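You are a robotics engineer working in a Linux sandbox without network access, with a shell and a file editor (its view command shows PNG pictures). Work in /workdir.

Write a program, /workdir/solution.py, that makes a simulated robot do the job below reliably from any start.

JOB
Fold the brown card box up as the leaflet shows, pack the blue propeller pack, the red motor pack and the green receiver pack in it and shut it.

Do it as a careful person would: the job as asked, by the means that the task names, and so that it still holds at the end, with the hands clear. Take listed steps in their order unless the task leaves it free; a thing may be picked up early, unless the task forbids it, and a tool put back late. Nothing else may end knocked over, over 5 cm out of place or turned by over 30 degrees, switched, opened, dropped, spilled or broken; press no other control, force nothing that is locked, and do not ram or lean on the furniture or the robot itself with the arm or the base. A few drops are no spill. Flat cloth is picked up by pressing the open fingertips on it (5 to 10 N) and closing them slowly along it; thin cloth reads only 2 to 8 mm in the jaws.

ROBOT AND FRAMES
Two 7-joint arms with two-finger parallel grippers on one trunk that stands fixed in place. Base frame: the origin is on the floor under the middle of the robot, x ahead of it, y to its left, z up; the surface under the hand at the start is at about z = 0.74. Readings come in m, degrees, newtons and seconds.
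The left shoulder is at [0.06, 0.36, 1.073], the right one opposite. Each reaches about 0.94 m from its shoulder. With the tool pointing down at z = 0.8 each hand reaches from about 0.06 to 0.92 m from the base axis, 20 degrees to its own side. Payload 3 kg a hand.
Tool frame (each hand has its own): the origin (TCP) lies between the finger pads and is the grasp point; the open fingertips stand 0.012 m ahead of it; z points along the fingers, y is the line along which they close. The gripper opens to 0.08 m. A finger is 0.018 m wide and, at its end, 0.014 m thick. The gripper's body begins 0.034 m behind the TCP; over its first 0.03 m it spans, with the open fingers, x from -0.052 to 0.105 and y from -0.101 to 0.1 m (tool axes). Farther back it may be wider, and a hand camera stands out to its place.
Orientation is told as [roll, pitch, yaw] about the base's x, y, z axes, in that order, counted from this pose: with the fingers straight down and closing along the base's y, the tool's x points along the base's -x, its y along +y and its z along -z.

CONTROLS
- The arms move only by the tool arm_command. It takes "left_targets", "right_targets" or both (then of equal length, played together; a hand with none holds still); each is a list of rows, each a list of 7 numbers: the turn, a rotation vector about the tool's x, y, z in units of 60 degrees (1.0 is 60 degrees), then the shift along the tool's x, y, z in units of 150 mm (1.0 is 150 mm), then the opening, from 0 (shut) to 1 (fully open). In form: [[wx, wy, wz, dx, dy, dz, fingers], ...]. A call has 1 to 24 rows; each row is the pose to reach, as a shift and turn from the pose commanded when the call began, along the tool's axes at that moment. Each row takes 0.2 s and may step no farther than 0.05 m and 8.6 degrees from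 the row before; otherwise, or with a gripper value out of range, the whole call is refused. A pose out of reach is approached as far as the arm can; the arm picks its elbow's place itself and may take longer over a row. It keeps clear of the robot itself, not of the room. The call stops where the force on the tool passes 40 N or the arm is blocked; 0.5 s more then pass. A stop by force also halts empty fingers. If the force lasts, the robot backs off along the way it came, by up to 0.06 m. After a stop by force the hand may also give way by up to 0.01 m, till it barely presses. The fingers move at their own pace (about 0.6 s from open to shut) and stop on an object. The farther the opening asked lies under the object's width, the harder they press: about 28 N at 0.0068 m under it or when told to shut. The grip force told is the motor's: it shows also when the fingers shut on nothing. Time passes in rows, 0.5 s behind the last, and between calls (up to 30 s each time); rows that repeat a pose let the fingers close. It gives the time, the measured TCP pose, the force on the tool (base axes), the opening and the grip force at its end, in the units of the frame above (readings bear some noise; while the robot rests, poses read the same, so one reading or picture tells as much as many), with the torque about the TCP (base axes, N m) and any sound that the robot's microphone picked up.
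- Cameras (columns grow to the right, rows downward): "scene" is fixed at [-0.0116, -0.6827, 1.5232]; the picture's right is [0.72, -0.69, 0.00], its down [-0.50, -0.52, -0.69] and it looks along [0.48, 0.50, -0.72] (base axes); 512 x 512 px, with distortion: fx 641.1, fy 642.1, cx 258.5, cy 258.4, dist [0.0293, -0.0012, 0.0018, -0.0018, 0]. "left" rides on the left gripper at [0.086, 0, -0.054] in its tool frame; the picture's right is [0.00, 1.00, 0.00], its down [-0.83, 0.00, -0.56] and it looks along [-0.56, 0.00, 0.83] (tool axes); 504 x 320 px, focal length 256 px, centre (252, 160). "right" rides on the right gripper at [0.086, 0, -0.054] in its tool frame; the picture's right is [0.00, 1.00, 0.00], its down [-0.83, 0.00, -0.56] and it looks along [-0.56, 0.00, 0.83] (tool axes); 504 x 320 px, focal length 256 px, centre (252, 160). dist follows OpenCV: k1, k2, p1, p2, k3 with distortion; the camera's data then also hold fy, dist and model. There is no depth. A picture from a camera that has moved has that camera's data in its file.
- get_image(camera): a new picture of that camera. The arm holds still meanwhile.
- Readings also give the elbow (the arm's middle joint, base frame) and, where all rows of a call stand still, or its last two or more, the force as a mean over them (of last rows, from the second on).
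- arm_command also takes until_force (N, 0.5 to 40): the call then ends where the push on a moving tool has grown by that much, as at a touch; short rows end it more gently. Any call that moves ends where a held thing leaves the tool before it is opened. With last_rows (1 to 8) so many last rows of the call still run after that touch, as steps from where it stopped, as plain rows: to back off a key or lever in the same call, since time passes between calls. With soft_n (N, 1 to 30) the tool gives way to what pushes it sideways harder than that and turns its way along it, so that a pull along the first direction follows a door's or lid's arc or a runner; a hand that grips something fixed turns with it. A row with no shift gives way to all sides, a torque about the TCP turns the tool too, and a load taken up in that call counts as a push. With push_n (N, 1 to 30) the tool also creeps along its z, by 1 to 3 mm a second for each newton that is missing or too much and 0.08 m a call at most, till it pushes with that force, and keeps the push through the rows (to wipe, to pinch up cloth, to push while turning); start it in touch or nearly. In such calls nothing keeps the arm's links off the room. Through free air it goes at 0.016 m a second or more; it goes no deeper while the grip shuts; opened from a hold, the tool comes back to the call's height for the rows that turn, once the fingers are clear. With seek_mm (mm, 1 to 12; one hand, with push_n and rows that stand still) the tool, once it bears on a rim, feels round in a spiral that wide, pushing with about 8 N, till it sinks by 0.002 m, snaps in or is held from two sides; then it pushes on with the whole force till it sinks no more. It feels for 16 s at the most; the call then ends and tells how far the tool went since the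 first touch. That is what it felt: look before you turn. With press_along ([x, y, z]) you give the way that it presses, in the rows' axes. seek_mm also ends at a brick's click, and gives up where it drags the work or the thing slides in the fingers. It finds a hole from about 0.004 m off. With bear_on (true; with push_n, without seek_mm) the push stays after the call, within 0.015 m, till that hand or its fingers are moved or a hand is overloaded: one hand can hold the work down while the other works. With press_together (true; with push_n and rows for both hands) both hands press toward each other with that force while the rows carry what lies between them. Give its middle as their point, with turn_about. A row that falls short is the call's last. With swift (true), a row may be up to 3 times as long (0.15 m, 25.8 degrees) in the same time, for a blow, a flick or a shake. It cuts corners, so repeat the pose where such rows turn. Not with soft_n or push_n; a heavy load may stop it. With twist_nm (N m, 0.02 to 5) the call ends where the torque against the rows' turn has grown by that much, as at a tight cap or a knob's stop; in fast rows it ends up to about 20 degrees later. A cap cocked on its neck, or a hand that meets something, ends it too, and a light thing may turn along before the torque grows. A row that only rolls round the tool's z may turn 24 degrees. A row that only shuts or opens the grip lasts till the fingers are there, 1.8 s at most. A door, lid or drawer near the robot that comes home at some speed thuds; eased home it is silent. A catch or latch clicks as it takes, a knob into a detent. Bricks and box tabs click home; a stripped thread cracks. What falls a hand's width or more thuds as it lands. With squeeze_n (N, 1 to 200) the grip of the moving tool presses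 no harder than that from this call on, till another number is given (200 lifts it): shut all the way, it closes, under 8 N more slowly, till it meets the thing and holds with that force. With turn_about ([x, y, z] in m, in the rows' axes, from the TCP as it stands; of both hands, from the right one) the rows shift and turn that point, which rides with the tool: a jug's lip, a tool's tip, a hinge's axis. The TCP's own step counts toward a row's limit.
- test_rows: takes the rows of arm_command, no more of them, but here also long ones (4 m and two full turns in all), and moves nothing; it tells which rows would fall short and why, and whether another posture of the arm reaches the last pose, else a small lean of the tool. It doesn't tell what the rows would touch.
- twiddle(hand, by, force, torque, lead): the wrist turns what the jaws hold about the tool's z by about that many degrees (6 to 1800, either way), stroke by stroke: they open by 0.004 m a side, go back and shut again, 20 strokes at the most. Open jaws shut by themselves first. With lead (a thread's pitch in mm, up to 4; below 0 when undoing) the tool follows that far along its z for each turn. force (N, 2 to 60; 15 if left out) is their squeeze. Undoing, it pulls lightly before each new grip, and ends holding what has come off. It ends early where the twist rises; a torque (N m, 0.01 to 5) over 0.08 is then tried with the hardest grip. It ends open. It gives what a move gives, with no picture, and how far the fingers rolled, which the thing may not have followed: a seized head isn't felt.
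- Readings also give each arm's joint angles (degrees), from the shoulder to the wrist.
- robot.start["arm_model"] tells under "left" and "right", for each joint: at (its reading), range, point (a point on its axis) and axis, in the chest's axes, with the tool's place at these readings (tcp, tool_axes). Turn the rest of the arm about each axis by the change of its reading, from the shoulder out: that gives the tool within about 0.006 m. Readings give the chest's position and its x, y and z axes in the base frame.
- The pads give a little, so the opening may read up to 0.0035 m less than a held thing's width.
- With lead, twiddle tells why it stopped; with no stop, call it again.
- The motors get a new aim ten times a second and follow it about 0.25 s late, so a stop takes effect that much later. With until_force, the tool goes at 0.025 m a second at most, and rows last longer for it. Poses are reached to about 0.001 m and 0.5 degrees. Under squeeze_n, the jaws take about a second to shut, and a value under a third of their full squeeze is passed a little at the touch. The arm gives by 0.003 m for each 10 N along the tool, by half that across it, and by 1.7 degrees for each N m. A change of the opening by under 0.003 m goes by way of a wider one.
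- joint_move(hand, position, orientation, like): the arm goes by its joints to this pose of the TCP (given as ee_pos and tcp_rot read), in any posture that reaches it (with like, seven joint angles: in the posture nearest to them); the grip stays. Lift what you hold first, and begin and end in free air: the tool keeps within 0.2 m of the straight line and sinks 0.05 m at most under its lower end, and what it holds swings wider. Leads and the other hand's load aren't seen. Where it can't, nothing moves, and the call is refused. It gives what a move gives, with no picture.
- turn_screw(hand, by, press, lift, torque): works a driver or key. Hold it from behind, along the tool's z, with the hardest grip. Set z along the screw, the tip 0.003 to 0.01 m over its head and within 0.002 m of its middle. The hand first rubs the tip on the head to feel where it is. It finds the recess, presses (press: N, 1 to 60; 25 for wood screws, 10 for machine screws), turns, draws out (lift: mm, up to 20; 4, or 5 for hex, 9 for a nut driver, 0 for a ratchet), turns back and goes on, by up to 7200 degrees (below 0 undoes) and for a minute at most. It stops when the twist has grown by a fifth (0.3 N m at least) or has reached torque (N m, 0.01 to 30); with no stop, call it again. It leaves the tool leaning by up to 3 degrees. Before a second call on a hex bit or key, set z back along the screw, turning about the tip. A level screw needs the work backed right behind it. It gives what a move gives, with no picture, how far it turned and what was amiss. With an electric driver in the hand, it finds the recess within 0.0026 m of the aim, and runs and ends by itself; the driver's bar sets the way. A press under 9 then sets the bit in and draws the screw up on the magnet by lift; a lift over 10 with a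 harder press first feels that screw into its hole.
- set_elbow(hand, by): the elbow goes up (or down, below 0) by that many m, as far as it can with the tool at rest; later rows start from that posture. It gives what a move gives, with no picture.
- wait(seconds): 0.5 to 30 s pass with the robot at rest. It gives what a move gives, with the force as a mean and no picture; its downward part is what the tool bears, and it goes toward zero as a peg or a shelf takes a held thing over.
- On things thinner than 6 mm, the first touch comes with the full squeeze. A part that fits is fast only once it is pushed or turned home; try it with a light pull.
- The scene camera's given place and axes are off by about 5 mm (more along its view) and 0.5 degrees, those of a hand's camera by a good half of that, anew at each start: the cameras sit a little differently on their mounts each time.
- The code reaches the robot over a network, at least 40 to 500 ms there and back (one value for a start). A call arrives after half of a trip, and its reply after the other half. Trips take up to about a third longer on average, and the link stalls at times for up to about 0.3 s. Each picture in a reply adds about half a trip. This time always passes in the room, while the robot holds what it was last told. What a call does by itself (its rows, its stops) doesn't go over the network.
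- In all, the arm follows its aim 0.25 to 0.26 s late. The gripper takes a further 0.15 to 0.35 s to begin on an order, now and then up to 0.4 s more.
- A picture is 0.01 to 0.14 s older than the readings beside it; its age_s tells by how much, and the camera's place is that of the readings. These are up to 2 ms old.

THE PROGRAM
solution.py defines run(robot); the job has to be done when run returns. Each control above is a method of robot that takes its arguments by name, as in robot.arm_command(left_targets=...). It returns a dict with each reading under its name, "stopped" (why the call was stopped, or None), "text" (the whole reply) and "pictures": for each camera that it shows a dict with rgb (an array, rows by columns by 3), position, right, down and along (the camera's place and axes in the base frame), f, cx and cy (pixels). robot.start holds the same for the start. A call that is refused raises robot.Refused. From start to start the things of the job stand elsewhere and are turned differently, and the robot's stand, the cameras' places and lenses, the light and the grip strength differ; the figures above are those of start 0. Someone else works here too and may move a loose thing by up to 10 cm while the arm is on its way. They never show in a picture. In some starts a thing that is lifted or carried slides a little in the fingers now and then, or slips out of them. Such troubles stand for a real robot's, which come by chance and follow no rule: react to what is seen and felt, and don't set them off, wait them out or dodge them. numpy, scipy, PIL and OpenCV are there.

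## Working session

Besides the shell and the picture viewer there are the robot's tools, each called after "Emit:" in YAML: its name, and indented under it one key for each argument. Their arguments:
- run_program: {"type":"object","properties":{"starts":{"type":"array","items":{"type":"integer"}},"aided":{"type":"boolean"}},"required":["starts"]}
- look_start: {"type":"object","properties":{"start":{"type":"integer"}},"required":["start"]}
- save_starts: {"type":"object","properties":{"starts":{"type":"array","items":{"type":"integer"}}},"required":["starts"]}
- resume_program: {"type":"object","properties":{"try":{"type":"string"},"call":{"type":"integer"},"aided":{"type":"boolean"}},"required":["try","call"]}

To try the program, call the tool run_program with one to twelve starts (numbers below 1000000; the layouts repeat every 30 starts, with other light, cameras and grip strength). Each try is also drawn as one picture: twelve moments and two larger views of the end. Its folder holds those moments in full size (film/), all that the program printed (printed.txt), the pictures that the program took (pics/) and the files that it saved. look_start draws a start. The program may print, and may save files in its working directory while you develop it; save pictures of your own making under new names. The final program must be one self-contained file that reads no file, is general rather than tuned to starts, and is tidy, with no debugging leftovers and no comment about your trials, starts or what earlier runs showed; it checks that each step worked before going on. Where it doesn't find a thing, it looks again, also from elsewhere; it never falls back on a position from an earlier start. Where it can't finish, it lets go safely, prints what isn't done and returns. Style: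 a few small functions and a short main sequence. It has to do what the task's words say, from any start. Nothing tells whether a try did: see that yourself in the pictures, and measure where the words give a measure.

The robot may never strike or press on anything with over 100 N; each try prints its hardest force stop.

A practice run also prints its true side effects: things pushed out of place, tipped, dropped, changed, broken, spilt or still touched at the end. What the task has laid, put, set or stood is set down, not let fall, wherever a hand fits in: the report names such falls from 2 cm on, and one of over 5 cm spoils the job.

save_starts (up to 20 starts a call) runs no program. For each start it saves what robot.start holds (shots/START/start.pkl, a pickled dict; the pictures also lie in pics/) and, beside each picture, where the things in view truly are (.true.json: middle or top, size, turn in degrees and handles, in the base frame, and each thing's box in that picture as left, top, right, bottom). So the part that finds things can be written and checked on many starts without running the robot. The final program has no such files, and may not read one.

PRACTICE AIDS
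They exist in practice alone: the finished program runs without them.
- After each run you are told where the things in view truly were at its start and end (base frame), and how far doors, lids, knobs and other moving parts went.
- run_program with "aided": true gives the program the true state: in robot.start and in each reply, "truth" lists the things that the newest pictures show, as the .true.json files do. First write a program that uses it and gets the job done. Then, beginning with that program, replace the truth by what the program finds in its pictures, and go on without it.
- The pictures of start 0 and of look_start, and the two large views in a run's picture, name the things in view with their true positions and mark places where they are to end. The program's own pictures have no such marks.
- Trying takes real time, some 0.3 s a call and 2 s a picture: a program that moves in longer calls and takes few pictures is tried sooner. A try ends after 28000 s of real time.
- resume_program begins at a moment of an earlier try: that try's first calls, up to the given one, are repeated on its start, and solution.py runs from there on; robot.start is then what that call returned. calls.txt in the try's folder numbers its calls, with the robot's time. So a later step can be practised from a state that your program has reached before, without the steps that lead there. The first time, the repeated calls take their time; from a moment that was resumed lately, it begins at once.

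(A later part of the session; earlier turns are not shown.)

```bash
cd /workdir; cat src/fold.py; cat src/debug.py; cat src/t1.py
```

```text
# ---------------------------------------------------------------- folding

CARD, WALL, SIDE_X, WALL_Y, EAR_Y = 3.0, 51.0, 71.5, 86.5, 83.3
INNER_Y, INNER, LID_Y, WING_X, WING, FLAP_Y, FLAP = 144.4, 49.6, 137.5, 67.2, 43.3, 300.4, 42.6
ACROSS = {"left": -90, "right": 90}
AWAY = {"left": 1, "right": -1}
SHOULDER = {"left": (60, 360), "right": (60, -360)}
FINGER, GIVE = 46.0, 0.3


def descent(at, z, force):
    """Poses that come down on something at height z and press on it; `at` makes a pose of a height and a pace."""
    return [at(CLEAR, 40), at(z + 25, 40), at(z + 4, 11), at(z - 1, 1), at(z - GIVE * force, 2)]


def hold(arms, box, hand, y, z=CARD, gap=80, force=25):
    """Presses the box down, with the fingertips at height z and the wrist leaning away from the other hand."""
    def at(height, pace):
        return box.tip(0, y, height + 1.5, ACROSS[hand], gap, (0, 10 * AWAY[hand]), pace=pace)

    arms.go(hand, arms.above(hand), *descent(at, z, force), rest=2)


def hold_sides(arms, box, hand, y):
    hold(arms, box, hand, y, CARD / 2 + WALL - FINGER + 3.5, gap=60, force=20)


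def push_blank(arms, box, goal):
    """Pushes the flat blank toward `goal` by its edges, with one finger at each end."""
    front, back = (np.sign(goal.local(box.point(0, y))[0]) for y in (158, -325))
    spots = [(69, -325)] if back > 0 else [(-69, -325), (-130, -105)]
    spots = {"left": (front * (SIDE_X + 9), 158),
             "right": max(spots, key=lambda spot: np.linalg.norm(box.point(*spot)[:2] - SHOULDER["right"]))}
    down, along = {}, {}
    for hand, (x, y) in spots.items():
        lean = (25 * (hand == "right" and back < 0), 0)
        low = 1.5 + 0.155 * lean[0]
        down[hand] = [arms.above(hand)] + [box.tip(x + 9 * np.sign(x), y + 5 * AWAY[hand], low + z, lean=lean, pace=pace)
                                           for z, pace in ((50, 40), (18, 40), (4, 8), (0, 2))]
        along[hand] = [goal.tip(x, y, low, lean=lean, pace=8)]
    arms.both(**down)
    arms.both(**along)


def crack(arms, hand, hinge, yaw, length):
    """Starts a fold: one finger pins the card at the crease while the other squeezes and lifts the free edge.

    Tells the hinge's frame as the jaws felt it.
    """
    def jaws(outer, lean, gap, pace=40):
        return hinge.tip(outer[0], 0, outer[1], yaw, gap, (lean, 0), (0, -np.sign(yaw) * gap / 2), pace)

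    arms.go(hand, arms.above(hand), *descent(lambda z, pace: jaws((length + 7, z), 1.5, length + 20, pace), 0.5, 22))
    arms.go(hand, jaws((length - 3, -6), 2, length), rest=4)
    felt = arms.pose(hand)
    hinge = hinge.sub(hinge.local(felt.place + 12 * felt.axes[:, 2])[0] + felt.gap / 2 - length, 0)
    arc = []
    for angle in np.linspace(0, 40, 11)[1:]:
        edge = polar(length, angle)
        lean = np.degrees(np.arctan2(edge[1] - 3.5, edge[0] + 16))
        arc.append(jaws(polar(length - 3, angle) + (0, 3 * np.sin(np.radians(angle)) - 5.5), -lean - 1, length))
    for part in (arc[:2], arc[2:4], arc[4:7], arc[7:]):
        arms.go(hand, *part, rest=2)
    return hinge


def crease(arms, hand, hinge, yaw, length, angle):
    """Folds a flat panel over to `angle` and lets it spring back."""
    def pad(x, z, pace=40):
        return hinge.tip(x, 0, z, yaw, 50, at=(0, -np.sign(yaw) * 25), pace=pace)

    def pushing(tilt, pace=8):
        along = polar(length - 1.2, tilt) - (0, 10.8) if tilt < 90 else polar(length - 12, tilt)
        return pad(*along + polar(CARD / 2, tilt - 90) + (0, CARD / 2), pace)

    hinge = crack(arms, hand, hinge, yaw, length)
    arms.go(hand, arms.shifted(hand, hinge.axes @ (5, 0, 9), length + 8), pad(length + 4, 22, 8), pad(length + 4, 7, 8))
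    for part in np.array_split(np.linspace(20, angle, 20), 5):
        arms.go(hand, *[pushing(tilt) for tilt in part], rest=2)
    arms.go(hand, pad(12, length - 8, 12), pad(12, CLEAR))


def fold_sides(arms, box):
    arms.go("left", arms.above("left"), box.tip(0, 80, CLEAR, ACROSS["left"], 70))
    hold(arms, box, "right", -115)
    for side in (1, -1):
        crease(arms, "left", box.sub(side * SIDE_X, 45, 90 - 90 * side), -90 * side, WALL, 155)


def fold_ear(arms, box, hand, side, end):
    """Sweeps one ear round and then pinches it toward its side wall, so that it comes to rest square."""
    def behind(angle, outer_pad=None, z=35, pace=40):
        along, facing = polar(1, 90 + angle), polar(1, angle)
        x, y = (SIDE_X, EAR_Y) + 40 * along + (CARD / 2 + np.abs(facing) @ (7, 9)) * facing + (7, 0)
        gap = outer_pad - x if outer_pad else 0
        return box.tip(side * (x + gap / 2), end * y, z, ACROSS[hand], gap, (0, 10 * AWAY[hand]), pace=pace)

    arms.go(hand, arms.above(hand, 80), behind(-15, z=80), behind(-15, pace=20))
    arms.go(hand, *[behind(angle) for angle in np.linspace(-5, 88, 8)], behind(88, 86), rest=1)
    squeeze = ((100, 83), (112, 77), (125, 74), (138, 73.5), (150, 73.5), (160, 73.5), (168, 73.5))
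    arms.go(hand, *[behind(*step) for step in squeeze], rest=2)
    arms.go(hand, behind(150, 78), behind(125, 80), behind(100, 84), behind(80, 88), behind(80, 88, z=80))


def fold_ears(arms, box):
    for side in (-1, 1):
        fold_ear(arms, box, "left", side, 1)
    arms.go("right", arms.above("right"), box.tip(0, -130, CLEAR, ACROSS["right"]))
    hold(arms, box, "left", 177)
    fold_ear(arms, box, "right", 1, -1)
    box = make_room(arms, box, 415)
    fold_ear(arms, box, "right", -1, -1)
    return box


def slide(arms, box, goal):
    """Slides the box to `goal` by its near side wall."""
    def grip(frame, z, gap, pace=40):
        return frame.tip(-SIDE_X, 20, z, ACROSS["left"], gap, pace=pace)

    arms.both(left=[arms.above("left"), grip(box, CLEAR, 36)],
              right=[arms.above("right"), box.tip(50, -200, CLEAR, ACROSS["right"])])
    arms.go("left", grip(box, 22, 36, 20), grip(box, 22, 0))
    arms.go("left", grip(goal, 22, 0, 10), rest=1)
    arms.go("left", grip(goal, 22, 36))
    arms.go("left", grip(goal, CLEAR, 36))
    return goal


def make_room(arms, box, x):
    if box.origin[0] < x - 5:
        box = slide(arms, box, Frame(x, box.origin[1], box.yaw))
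        hold(arms, box, "left", 177)
    return box

# ================= practice layer
import sys
np.set_printoptions(precision=1,suppress=True,linewidth=220)
class Spy:
    def __init__(s,robot):
        s.r=robot; s.Refused=robot.Refused; s.start=robot.start; s.truth={}; s.n=0; s.box=None; s.last=robot.start; s.quiet=False; s.take(robot.start)
    def take(s,rep):
        if 'left_ee_pos' in rep: s.last=rep
        t=rep.get('truth')
        if t:
            if isinstance(t,dict): t=t.get('things',t)
            s.fresh={x['name'].replace('brown card box ','') for x in t}
            for x in t: s.truth[x['name'].replace('brown card box ','')]=x
        return rep
    def __getattr__(s,name):
        f=getattr(s.r,name)
        def call(**kw):
            rep=s.take(f(**kw)); s.n+=1
            if not s.quiet: s.show(name,kw,rep)
            return rep
        return call
    def ang(s): return ' '.join(''.join(w[0] for w in k.split())+'=%.0f'%v['now'] for k,v in s.truth.items() if 'now' in v and abs(v['now'])>0.9 and k in s.fresh and 'switch' not in k) if s.truth else ''
    def show(s,name,kw,rep):
        fr=sys._getframe(2)
        while fr.f_code.co_name in('move','go','look','both'): fr=fr.f_back
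        B=s.box or Frame(0,0,0); r=s.last; o=f"[{s.n}] {fr.f_code.co_name}:{fr.f_lineno}"
        open('joints.txt','a').write(repr((s.n,r['left_joint angles'],r['right_joint angles'],'meet the other' in rep['text'],'leant' in rep['text']))+'\n')
        if name=='get_image': print(o,'look',kw['camera'],s.ang()); return
        for h in HANDS:
            R=turn('xyz',r[h+'_tcp_rot'])@DOWN; p=1000*vec(*r[h+'_ee_pos'])+12*R[:,2]; f=B.axes.T@vec(*r.get(h+'_mean force',r[h+'_ft_force']))
            if h+'_targets' in kw or kw.get('hand')==h: o+=f" {h[0].upper()}{B.local(p)} g{1000*r[h+'_gripper_width']:.0f} F{f}"
            elif np.linalg.norm(f)>2.5: o+=f" {h[0]}F{np.round(f)}"
        if 'brown card box' in s.truth:
            t=s.truth['brown card box']; o+=f" box{np.round(B.local(1000*vec(*t['centre'])))} {(t['yaw']-B.yaw)%360-180:.0f} t{t['tilt']}"
        extra=[l for l in rep['text'].split('\n') if not l.startswith(('left_','right_','chest','clock','left joints','right joints'))]
        print(o,s.ang(),[e[:150] for e in extra if e] or '')
    def frame(s):
        t=s.truth['brown card box']; a=t['yaw']+180
        M={'brown card box':(0,0),'left side':(71.5,0),'right side':(-71.5,0),'front wall':(0,86.6),'back wall':(0,-86.6)}
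        if abs(s.truth.get('back wall',{'now':9})['now'])<3: M['lid']=(0,-137.5)
        if abs(s.truth.get('front wall',{'now':9})['now'])<3: M['wall top']=(0,137.5)
        k=[n for n in M if n in s.fresh]
        A=np.array([complex(*M[n]) for n in k]); B=1000*np.array([complex(*s.truth[n].get('pivot',s.truth[n]['centre'])[:2]) for n in k])
        if len(k)>=4: a=np.degrees(np.angle(np.sum((B-B.mean())*np.conj(A-A.mean()))))
        c=B.mean()-A.mean()*np.exp(1j*np.radians(a))
        s.box=Frame(c.real,c.imag,(a+180)%360-180); print('frame',s.box.origin,round(s.box.yaw,1)); return s.box
def true_box(arms,*cams):
    for c in cams: arms.look(c)
    return arms.robot.frame()
def true_packs(spy):
    out=[]
    for n,(l,w) in (('blue propeller pack',(84,34)),('red motor pack',(44,40)),('green receiver pack',(58,34))):
        if n in spy.truth:
            p=spy.truth[n]; f=Frame(*1000*vec(*p['centre'][:2]),p['yaw']); out+=[f.point(i*l/2,j*w/2) for i in(-1,0,1) for j in(-1,0,1)]
    return np.array(out)
def true_goal(spy,box,gapx=178):
    foot=1000*spy.truth['box leaflet']['centre'][0]-96.5
    C=true_packs(spy); C=C[np.abs(C[:,0]-(foot-gapx))<110]
    return Frame(foot-gapx,min(box.origin[1],C[:,1].min()-232),0)
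def survey(arms,box):
    arms.both(left=[arms.above('left'),box.tip(60,130,170,0,80,(10,0))],right=[arms.above('right'),box.tip(60,-200,170,0,80,(10,0))])
def place(arms):
    spy=arms.robot; box=spy.frame(); goal=true_goal(spy,box); print('goal',goal.origin)
    for k in range(4):
        survey(arms,box); box=true_box(arms,'right','left')
        if max(abs(goal.local(box.point(0,y))[0]) for y in(158,-325))<7 and goal.local(box.origin)[1]<8: break
        push_blank(arms,box,goal); box=goal
    return box
def run(robot):
    arms=Arms(Spy(robot))
    box=place(arms)
    fold_sides(arms,box)
    arms.look('right'); arms.look('scene')
    arms.go('left',arms.above('left')); box=true_box(arms,'left')
    fold_ears(arms,box)
    arms.look('left'); arms.look('scene')
def dry(arms):
    box=arms.box; goal=true_goal(arms,box)
    survey(arms,box); push_blank(arms,box,goal); box=goal; survey(arms,box)
    fold_sides(arms,box); fold_ears(arms,box)
```

```bash
cd /workdir; cat dev/mock.py; cat dev/kin.py; cat dev/out.sh; ls dev runs start0 start0/pics
```

```text
"""kinematic dry run: python3 dev/mock.py tN.py [layouts]"""
import sys,json,glob,pickle,os
sys.path[:0]=['/workdir/dev']
from kin import *
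from multiprocessing import Pool
src=''.join(open('/workdir/src/'+f).read() for f in('motion.py','fold.py','debug.py',sys.argv[1])); exec(compile(src,'sol','exec'))
def layout(s):
    T={}
    for f in glob.glob(f'/workdir/shots/{s}/pics/*.true.json'):
        t=json.load(open(f)); t=t.get('things',t) if isinstance(t,dict) else t
        for x in t: T[x['name'].replace('brown card box ','')]=x
    return T
class Mock(Arms):
    def __init__(s,n):
        st=pickle.load(open(f'/workdir/shots/{n}/start.pkl','rb')); s.reading=st; s.truth=layout(n); s.robot=s
        s.aim={h:Arms.pose(s,h) for h in HANDS}; s.q={h:np.array(st[h+'_joint angles']) for h in HANDS}; s.log={}; s.rows=0; s.calls=0
        s.S={h:spheres(h,s.q[h]) for h in HANDS}; s.fake=vec(0,0,0)
        t=s.truth['brown card box']; s.box=Frame(*1000*vec(*t['centre'][:2]),t['yaw']%360-180)
        s.leaf=vec(*s.truth['box leaflet']['centre']); s.foot=1000*s.leaf[0]-96.5
    def pose(s,h): return s.aim[h]
    def force(s,h): return s.fake
    def look(s,c): pass
    def move(s,rest=0,**kw):
        fr=sys._getframe(1); names=[]
        while fr and fr.f_code.co_filename=='sol' or fr.f_code.co_name=='go':
            if fr.f_code.co_name not in('go','dry','both'): names.append(fr.f_code.co_name)
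            fr=fr.f_back
        tag='/'.join(names[::-1][:2])+getattr(s,'tag','')
        P={h:s.between(h,p) for h,p in kw.items() if h in HANDS}; n=max(map(len,P.values())); s.rows+=n+rest; s.calls+=(n+rest+23)//24
        last={h:s.aim[h] for h in P}
        for i in range(n):
            cur={h:p[min(i,len(p)-1)] for h,p in P.items()}
            if i<n-1 and all(np.linalg.norm(cur[h].place-last[h].place)<25 and np.abs(cur[h].axes-last[h].axes).max()<0.15 for h in P): continue
            last=cur; m=s.log.setdefault(tag,{})
            def note(k,v,w=''):
                if v<m.get(k,(1e9,))[0]: m[k]=(round(v),w)
            for h,p in cur.items():
                s.q[h],e=ik(h,p.place/1000,p.axes,s.q[h],it=12); s.S[h]=spheres(h,s.q[h],p.gap/80)
                lo,hi=np.array(M[h]['range']).T; mg=np.minimum(s.q[h]-lo,hi-s.q[h]); mg[3]=min(mg[3],(s.q[h][3]-25)/2)
                note('joint',mg.min() if e<0.002 else -1000*e,f'{h[0]}{mg.argmin()+1}')
                C=np.array([x[1] for x in s.S[h]]); r=np.array([x[2] for x in s.S[h]])
                d=np.maximum((s.foot/1000-C[:,0])*0.866+(C[:,2]-0.74)*0.5,np.maximum(np.abs(C[:,1]-s.leaf[1])-0.21,C[:,2]-1.005))-r
                note('leaf',1000*d.min(),h[0]+s.S[h][d.argmin()][0])
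                d=np.maximum(s.leaf[0]-0.04-C[:,0],np.abs(C[:,2]-1.24)-0.05)-r; note('shelf',1000*d.min(),h[0]+s.S[h][d.argmin()][0])
            c=clear(s.S['left'],s.S['right']); note('arms',c[0],c[1]+'-'+c[2])
        s.aim.update({h:p[-1] for h,p in P.items()})
def one(n):
    a=Mock(n); dry(a); return n,a.log,a.rows,a.calls
if __name__=='__main__':
    N=[int(x) for x in sys.argv[2:]] or range(30)
    with Pool(2) as p: out=p.map(one,N)
    print('rows',out[0][2],'calls',out[0][3])
    for tag in dict.fromkeys(t for o in out for t in o[1]):
        line=tag.ljust(34)
        for k,lim in(('arms',30),('joint',4),('leaf',10),('shelf',20)):
            v=sorted((o[1][tag][k][0],o[0],o[1][tag][k][1]) for o in out if tag in o[1]); bad=[x[1] for x in v if x[0]<lim]
            line+=f" {k} {v[0][0]}@{v[0][1]}:{v[0][2]}"+(f" BAD{bad}" if bad else '')
        print(line)
import numpy as np, pickle
from scipy.spatial.transform import Rotation as Rot
M=pickle.load(open('/workdir/shots/0/start.pkl','rb'))['arm_model']
CH=np.array([0,0,1.073])
def fk(h,q):
    m=M[h]; R=np.eye(3); t=np.zeros(3); P=[];A=[]
    for i in range(7):
        p=R@np.array(m['point'][i])+t; a=R@np.array(m['axis'][i]); a/=np.linalg.norm(a); P.append(p+CH);A.append(a)
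        Q=Rot.from_rotvec(a*np.radians(q[i]-m['at'][i])).as_matrix(); R=Q@R; t=Q@(t-p)+p
    return R@np.array(m['tcp'])+t+CH, R@np.array(m['tool_axes']).T, np.array(P), np.array(A)
def ik(h,p,R,q0=None,it=60):
    m=M[h]; q=np.array(m['at'] if q0 is None else q0,float); lo,hi=np.array(m['range']).T
    for _ in range(it):
        x,Q,P,A=fk(h,q)
        e=np.r_[p-x,0.3*Rot.from_matrix(R@Q.T).as_rotvec()]
        J=np.vstack([np.cross(A,x-P).T,0.3*A.T]); Ji=J.T@np.linalg.inv(J@J.T+1e-4*np.eye(6))
        n=np.zeros(7); n[2]=-np.radians(q[2]-10)*0.2; n[4]=-np.radians(q[4])*0.1
        d=Ji@e+(np.eye(7)-Ji@J)@n; d*=min(1,0.3/max(abs(d).max(),1e-9))
        q=np.clip(q+np.degrees(d),lo,hi)
        if np.linalg.norm(e)<2e-4 and abs(d).max()<2e-3: break
    return q,np.linalg.norm(e)
def spheres(h,q,g=1.):
    x,R,P,A=fk(h,q); S=[]
    def add(n,pts,r): S.extend((n,p,r) for p in pts)
    L=lambda a,b,n: np.linspace(a,b,n)
    T=lambda *v: x+R@np.array(v)/1000
    for z in(-46,-70,-90):
        for xx in(-18,18): add('hand',L(T(xx,-90,z),T(xx,90,z),9),0.013)
    add('cam',[T(86,0,-56)],0.02); add('cam',L(T(30,0,-90),T(80,0,-62),4),0.008)
    add('plug',[T(-38,0,-95),T(-38,0,-70)],0.017)
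    for s in(-1,1):
        add('finger',L(T(0,s*(7+40*g),4),T(0,s*(16+40*g),-30),4),0.009)
    add('l7',L(T(0,0,-115),T(0,0,-255),6),0.046); add('l7',[T(0,-60,-128),T(0,60,-128)],0.028)
    W=P[5]; a=A[5]*(-1 if h=='left' else 1)
    add('l6',L(W,T(0,0,-207),3),0.05); add('l6',L(W,W+a*0.08,3),0.05)
    E=P[3]; u=(W-E)/np.linalg.norm(W-E); u=A[4]*np.sign(A[4]@u)
    add('l5',L(W+a*0.095,W+a*0.07-u*0.16,5),0.04); add('l5',L(W-u*0.17,W-u*0.36,5),0.06)
    add('elbow',L(E-A[3]*0.06,E+A[3]*0.06,3),0.06)
    return S
def clear(Sa,Sb):
    a=np.array([s[1] for s in Sa]);b=np.array([s[1] for s in Sb])
    d=np.linalg.norm(a[:,None]-b[None],axis=2)-np.array([s[2] for s in Sa])[:,None]-np.array([s[2] for s in Sb])[None]
    i,j=np.unravel_index(d.argmin(),d.shape); return round(d.min()*1000),Sa[i][0],Sb[j][0]
d=$(ls -d /workdir/runs/* | tail -1); cat $d/printed.txt
dev:
e1.py
e10.py
e11.py
e12.py
e13.py
e14.py
e15.py
e16.py
e17.py
e18.py
e19.py
e2.py
e20.py
e21.py
e22.py
e23.py
e24.py
e3.py
e4.py
e5.py
e6.py
e7.py
e8.py
e9.py
kin.py
lib.py
lib2.py
lib3.py
mk.sh
mock.py
mont.py
out.sh
short.py
vis.py

runs:
003_start0
004_start0
005_start0
006_start0
007_start0
008_start0
009_start0
010_start0
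011_start0
012_start0
013_start0
014_start0
015_start0
016_start0
017_start0
018_start0
019_start0
020_start0
021_start0
022_start0
023_start0
024_start0
025_start0
026_start0
027_start0
028_start0
029_start0
030_start0
031_start0
032_start0
033_start0
034_start0
035_start0
036_start0
037_start0
038_start0
039_start0
040_start0
041_start0
042_start0
043_start0
044_start0
044_start2
045_start2
046_start20

start0:
pics

start0/pics:
000_left.json
000_left.png
000_right.json
000_right.png
000_scene.json
000_scene.png
```

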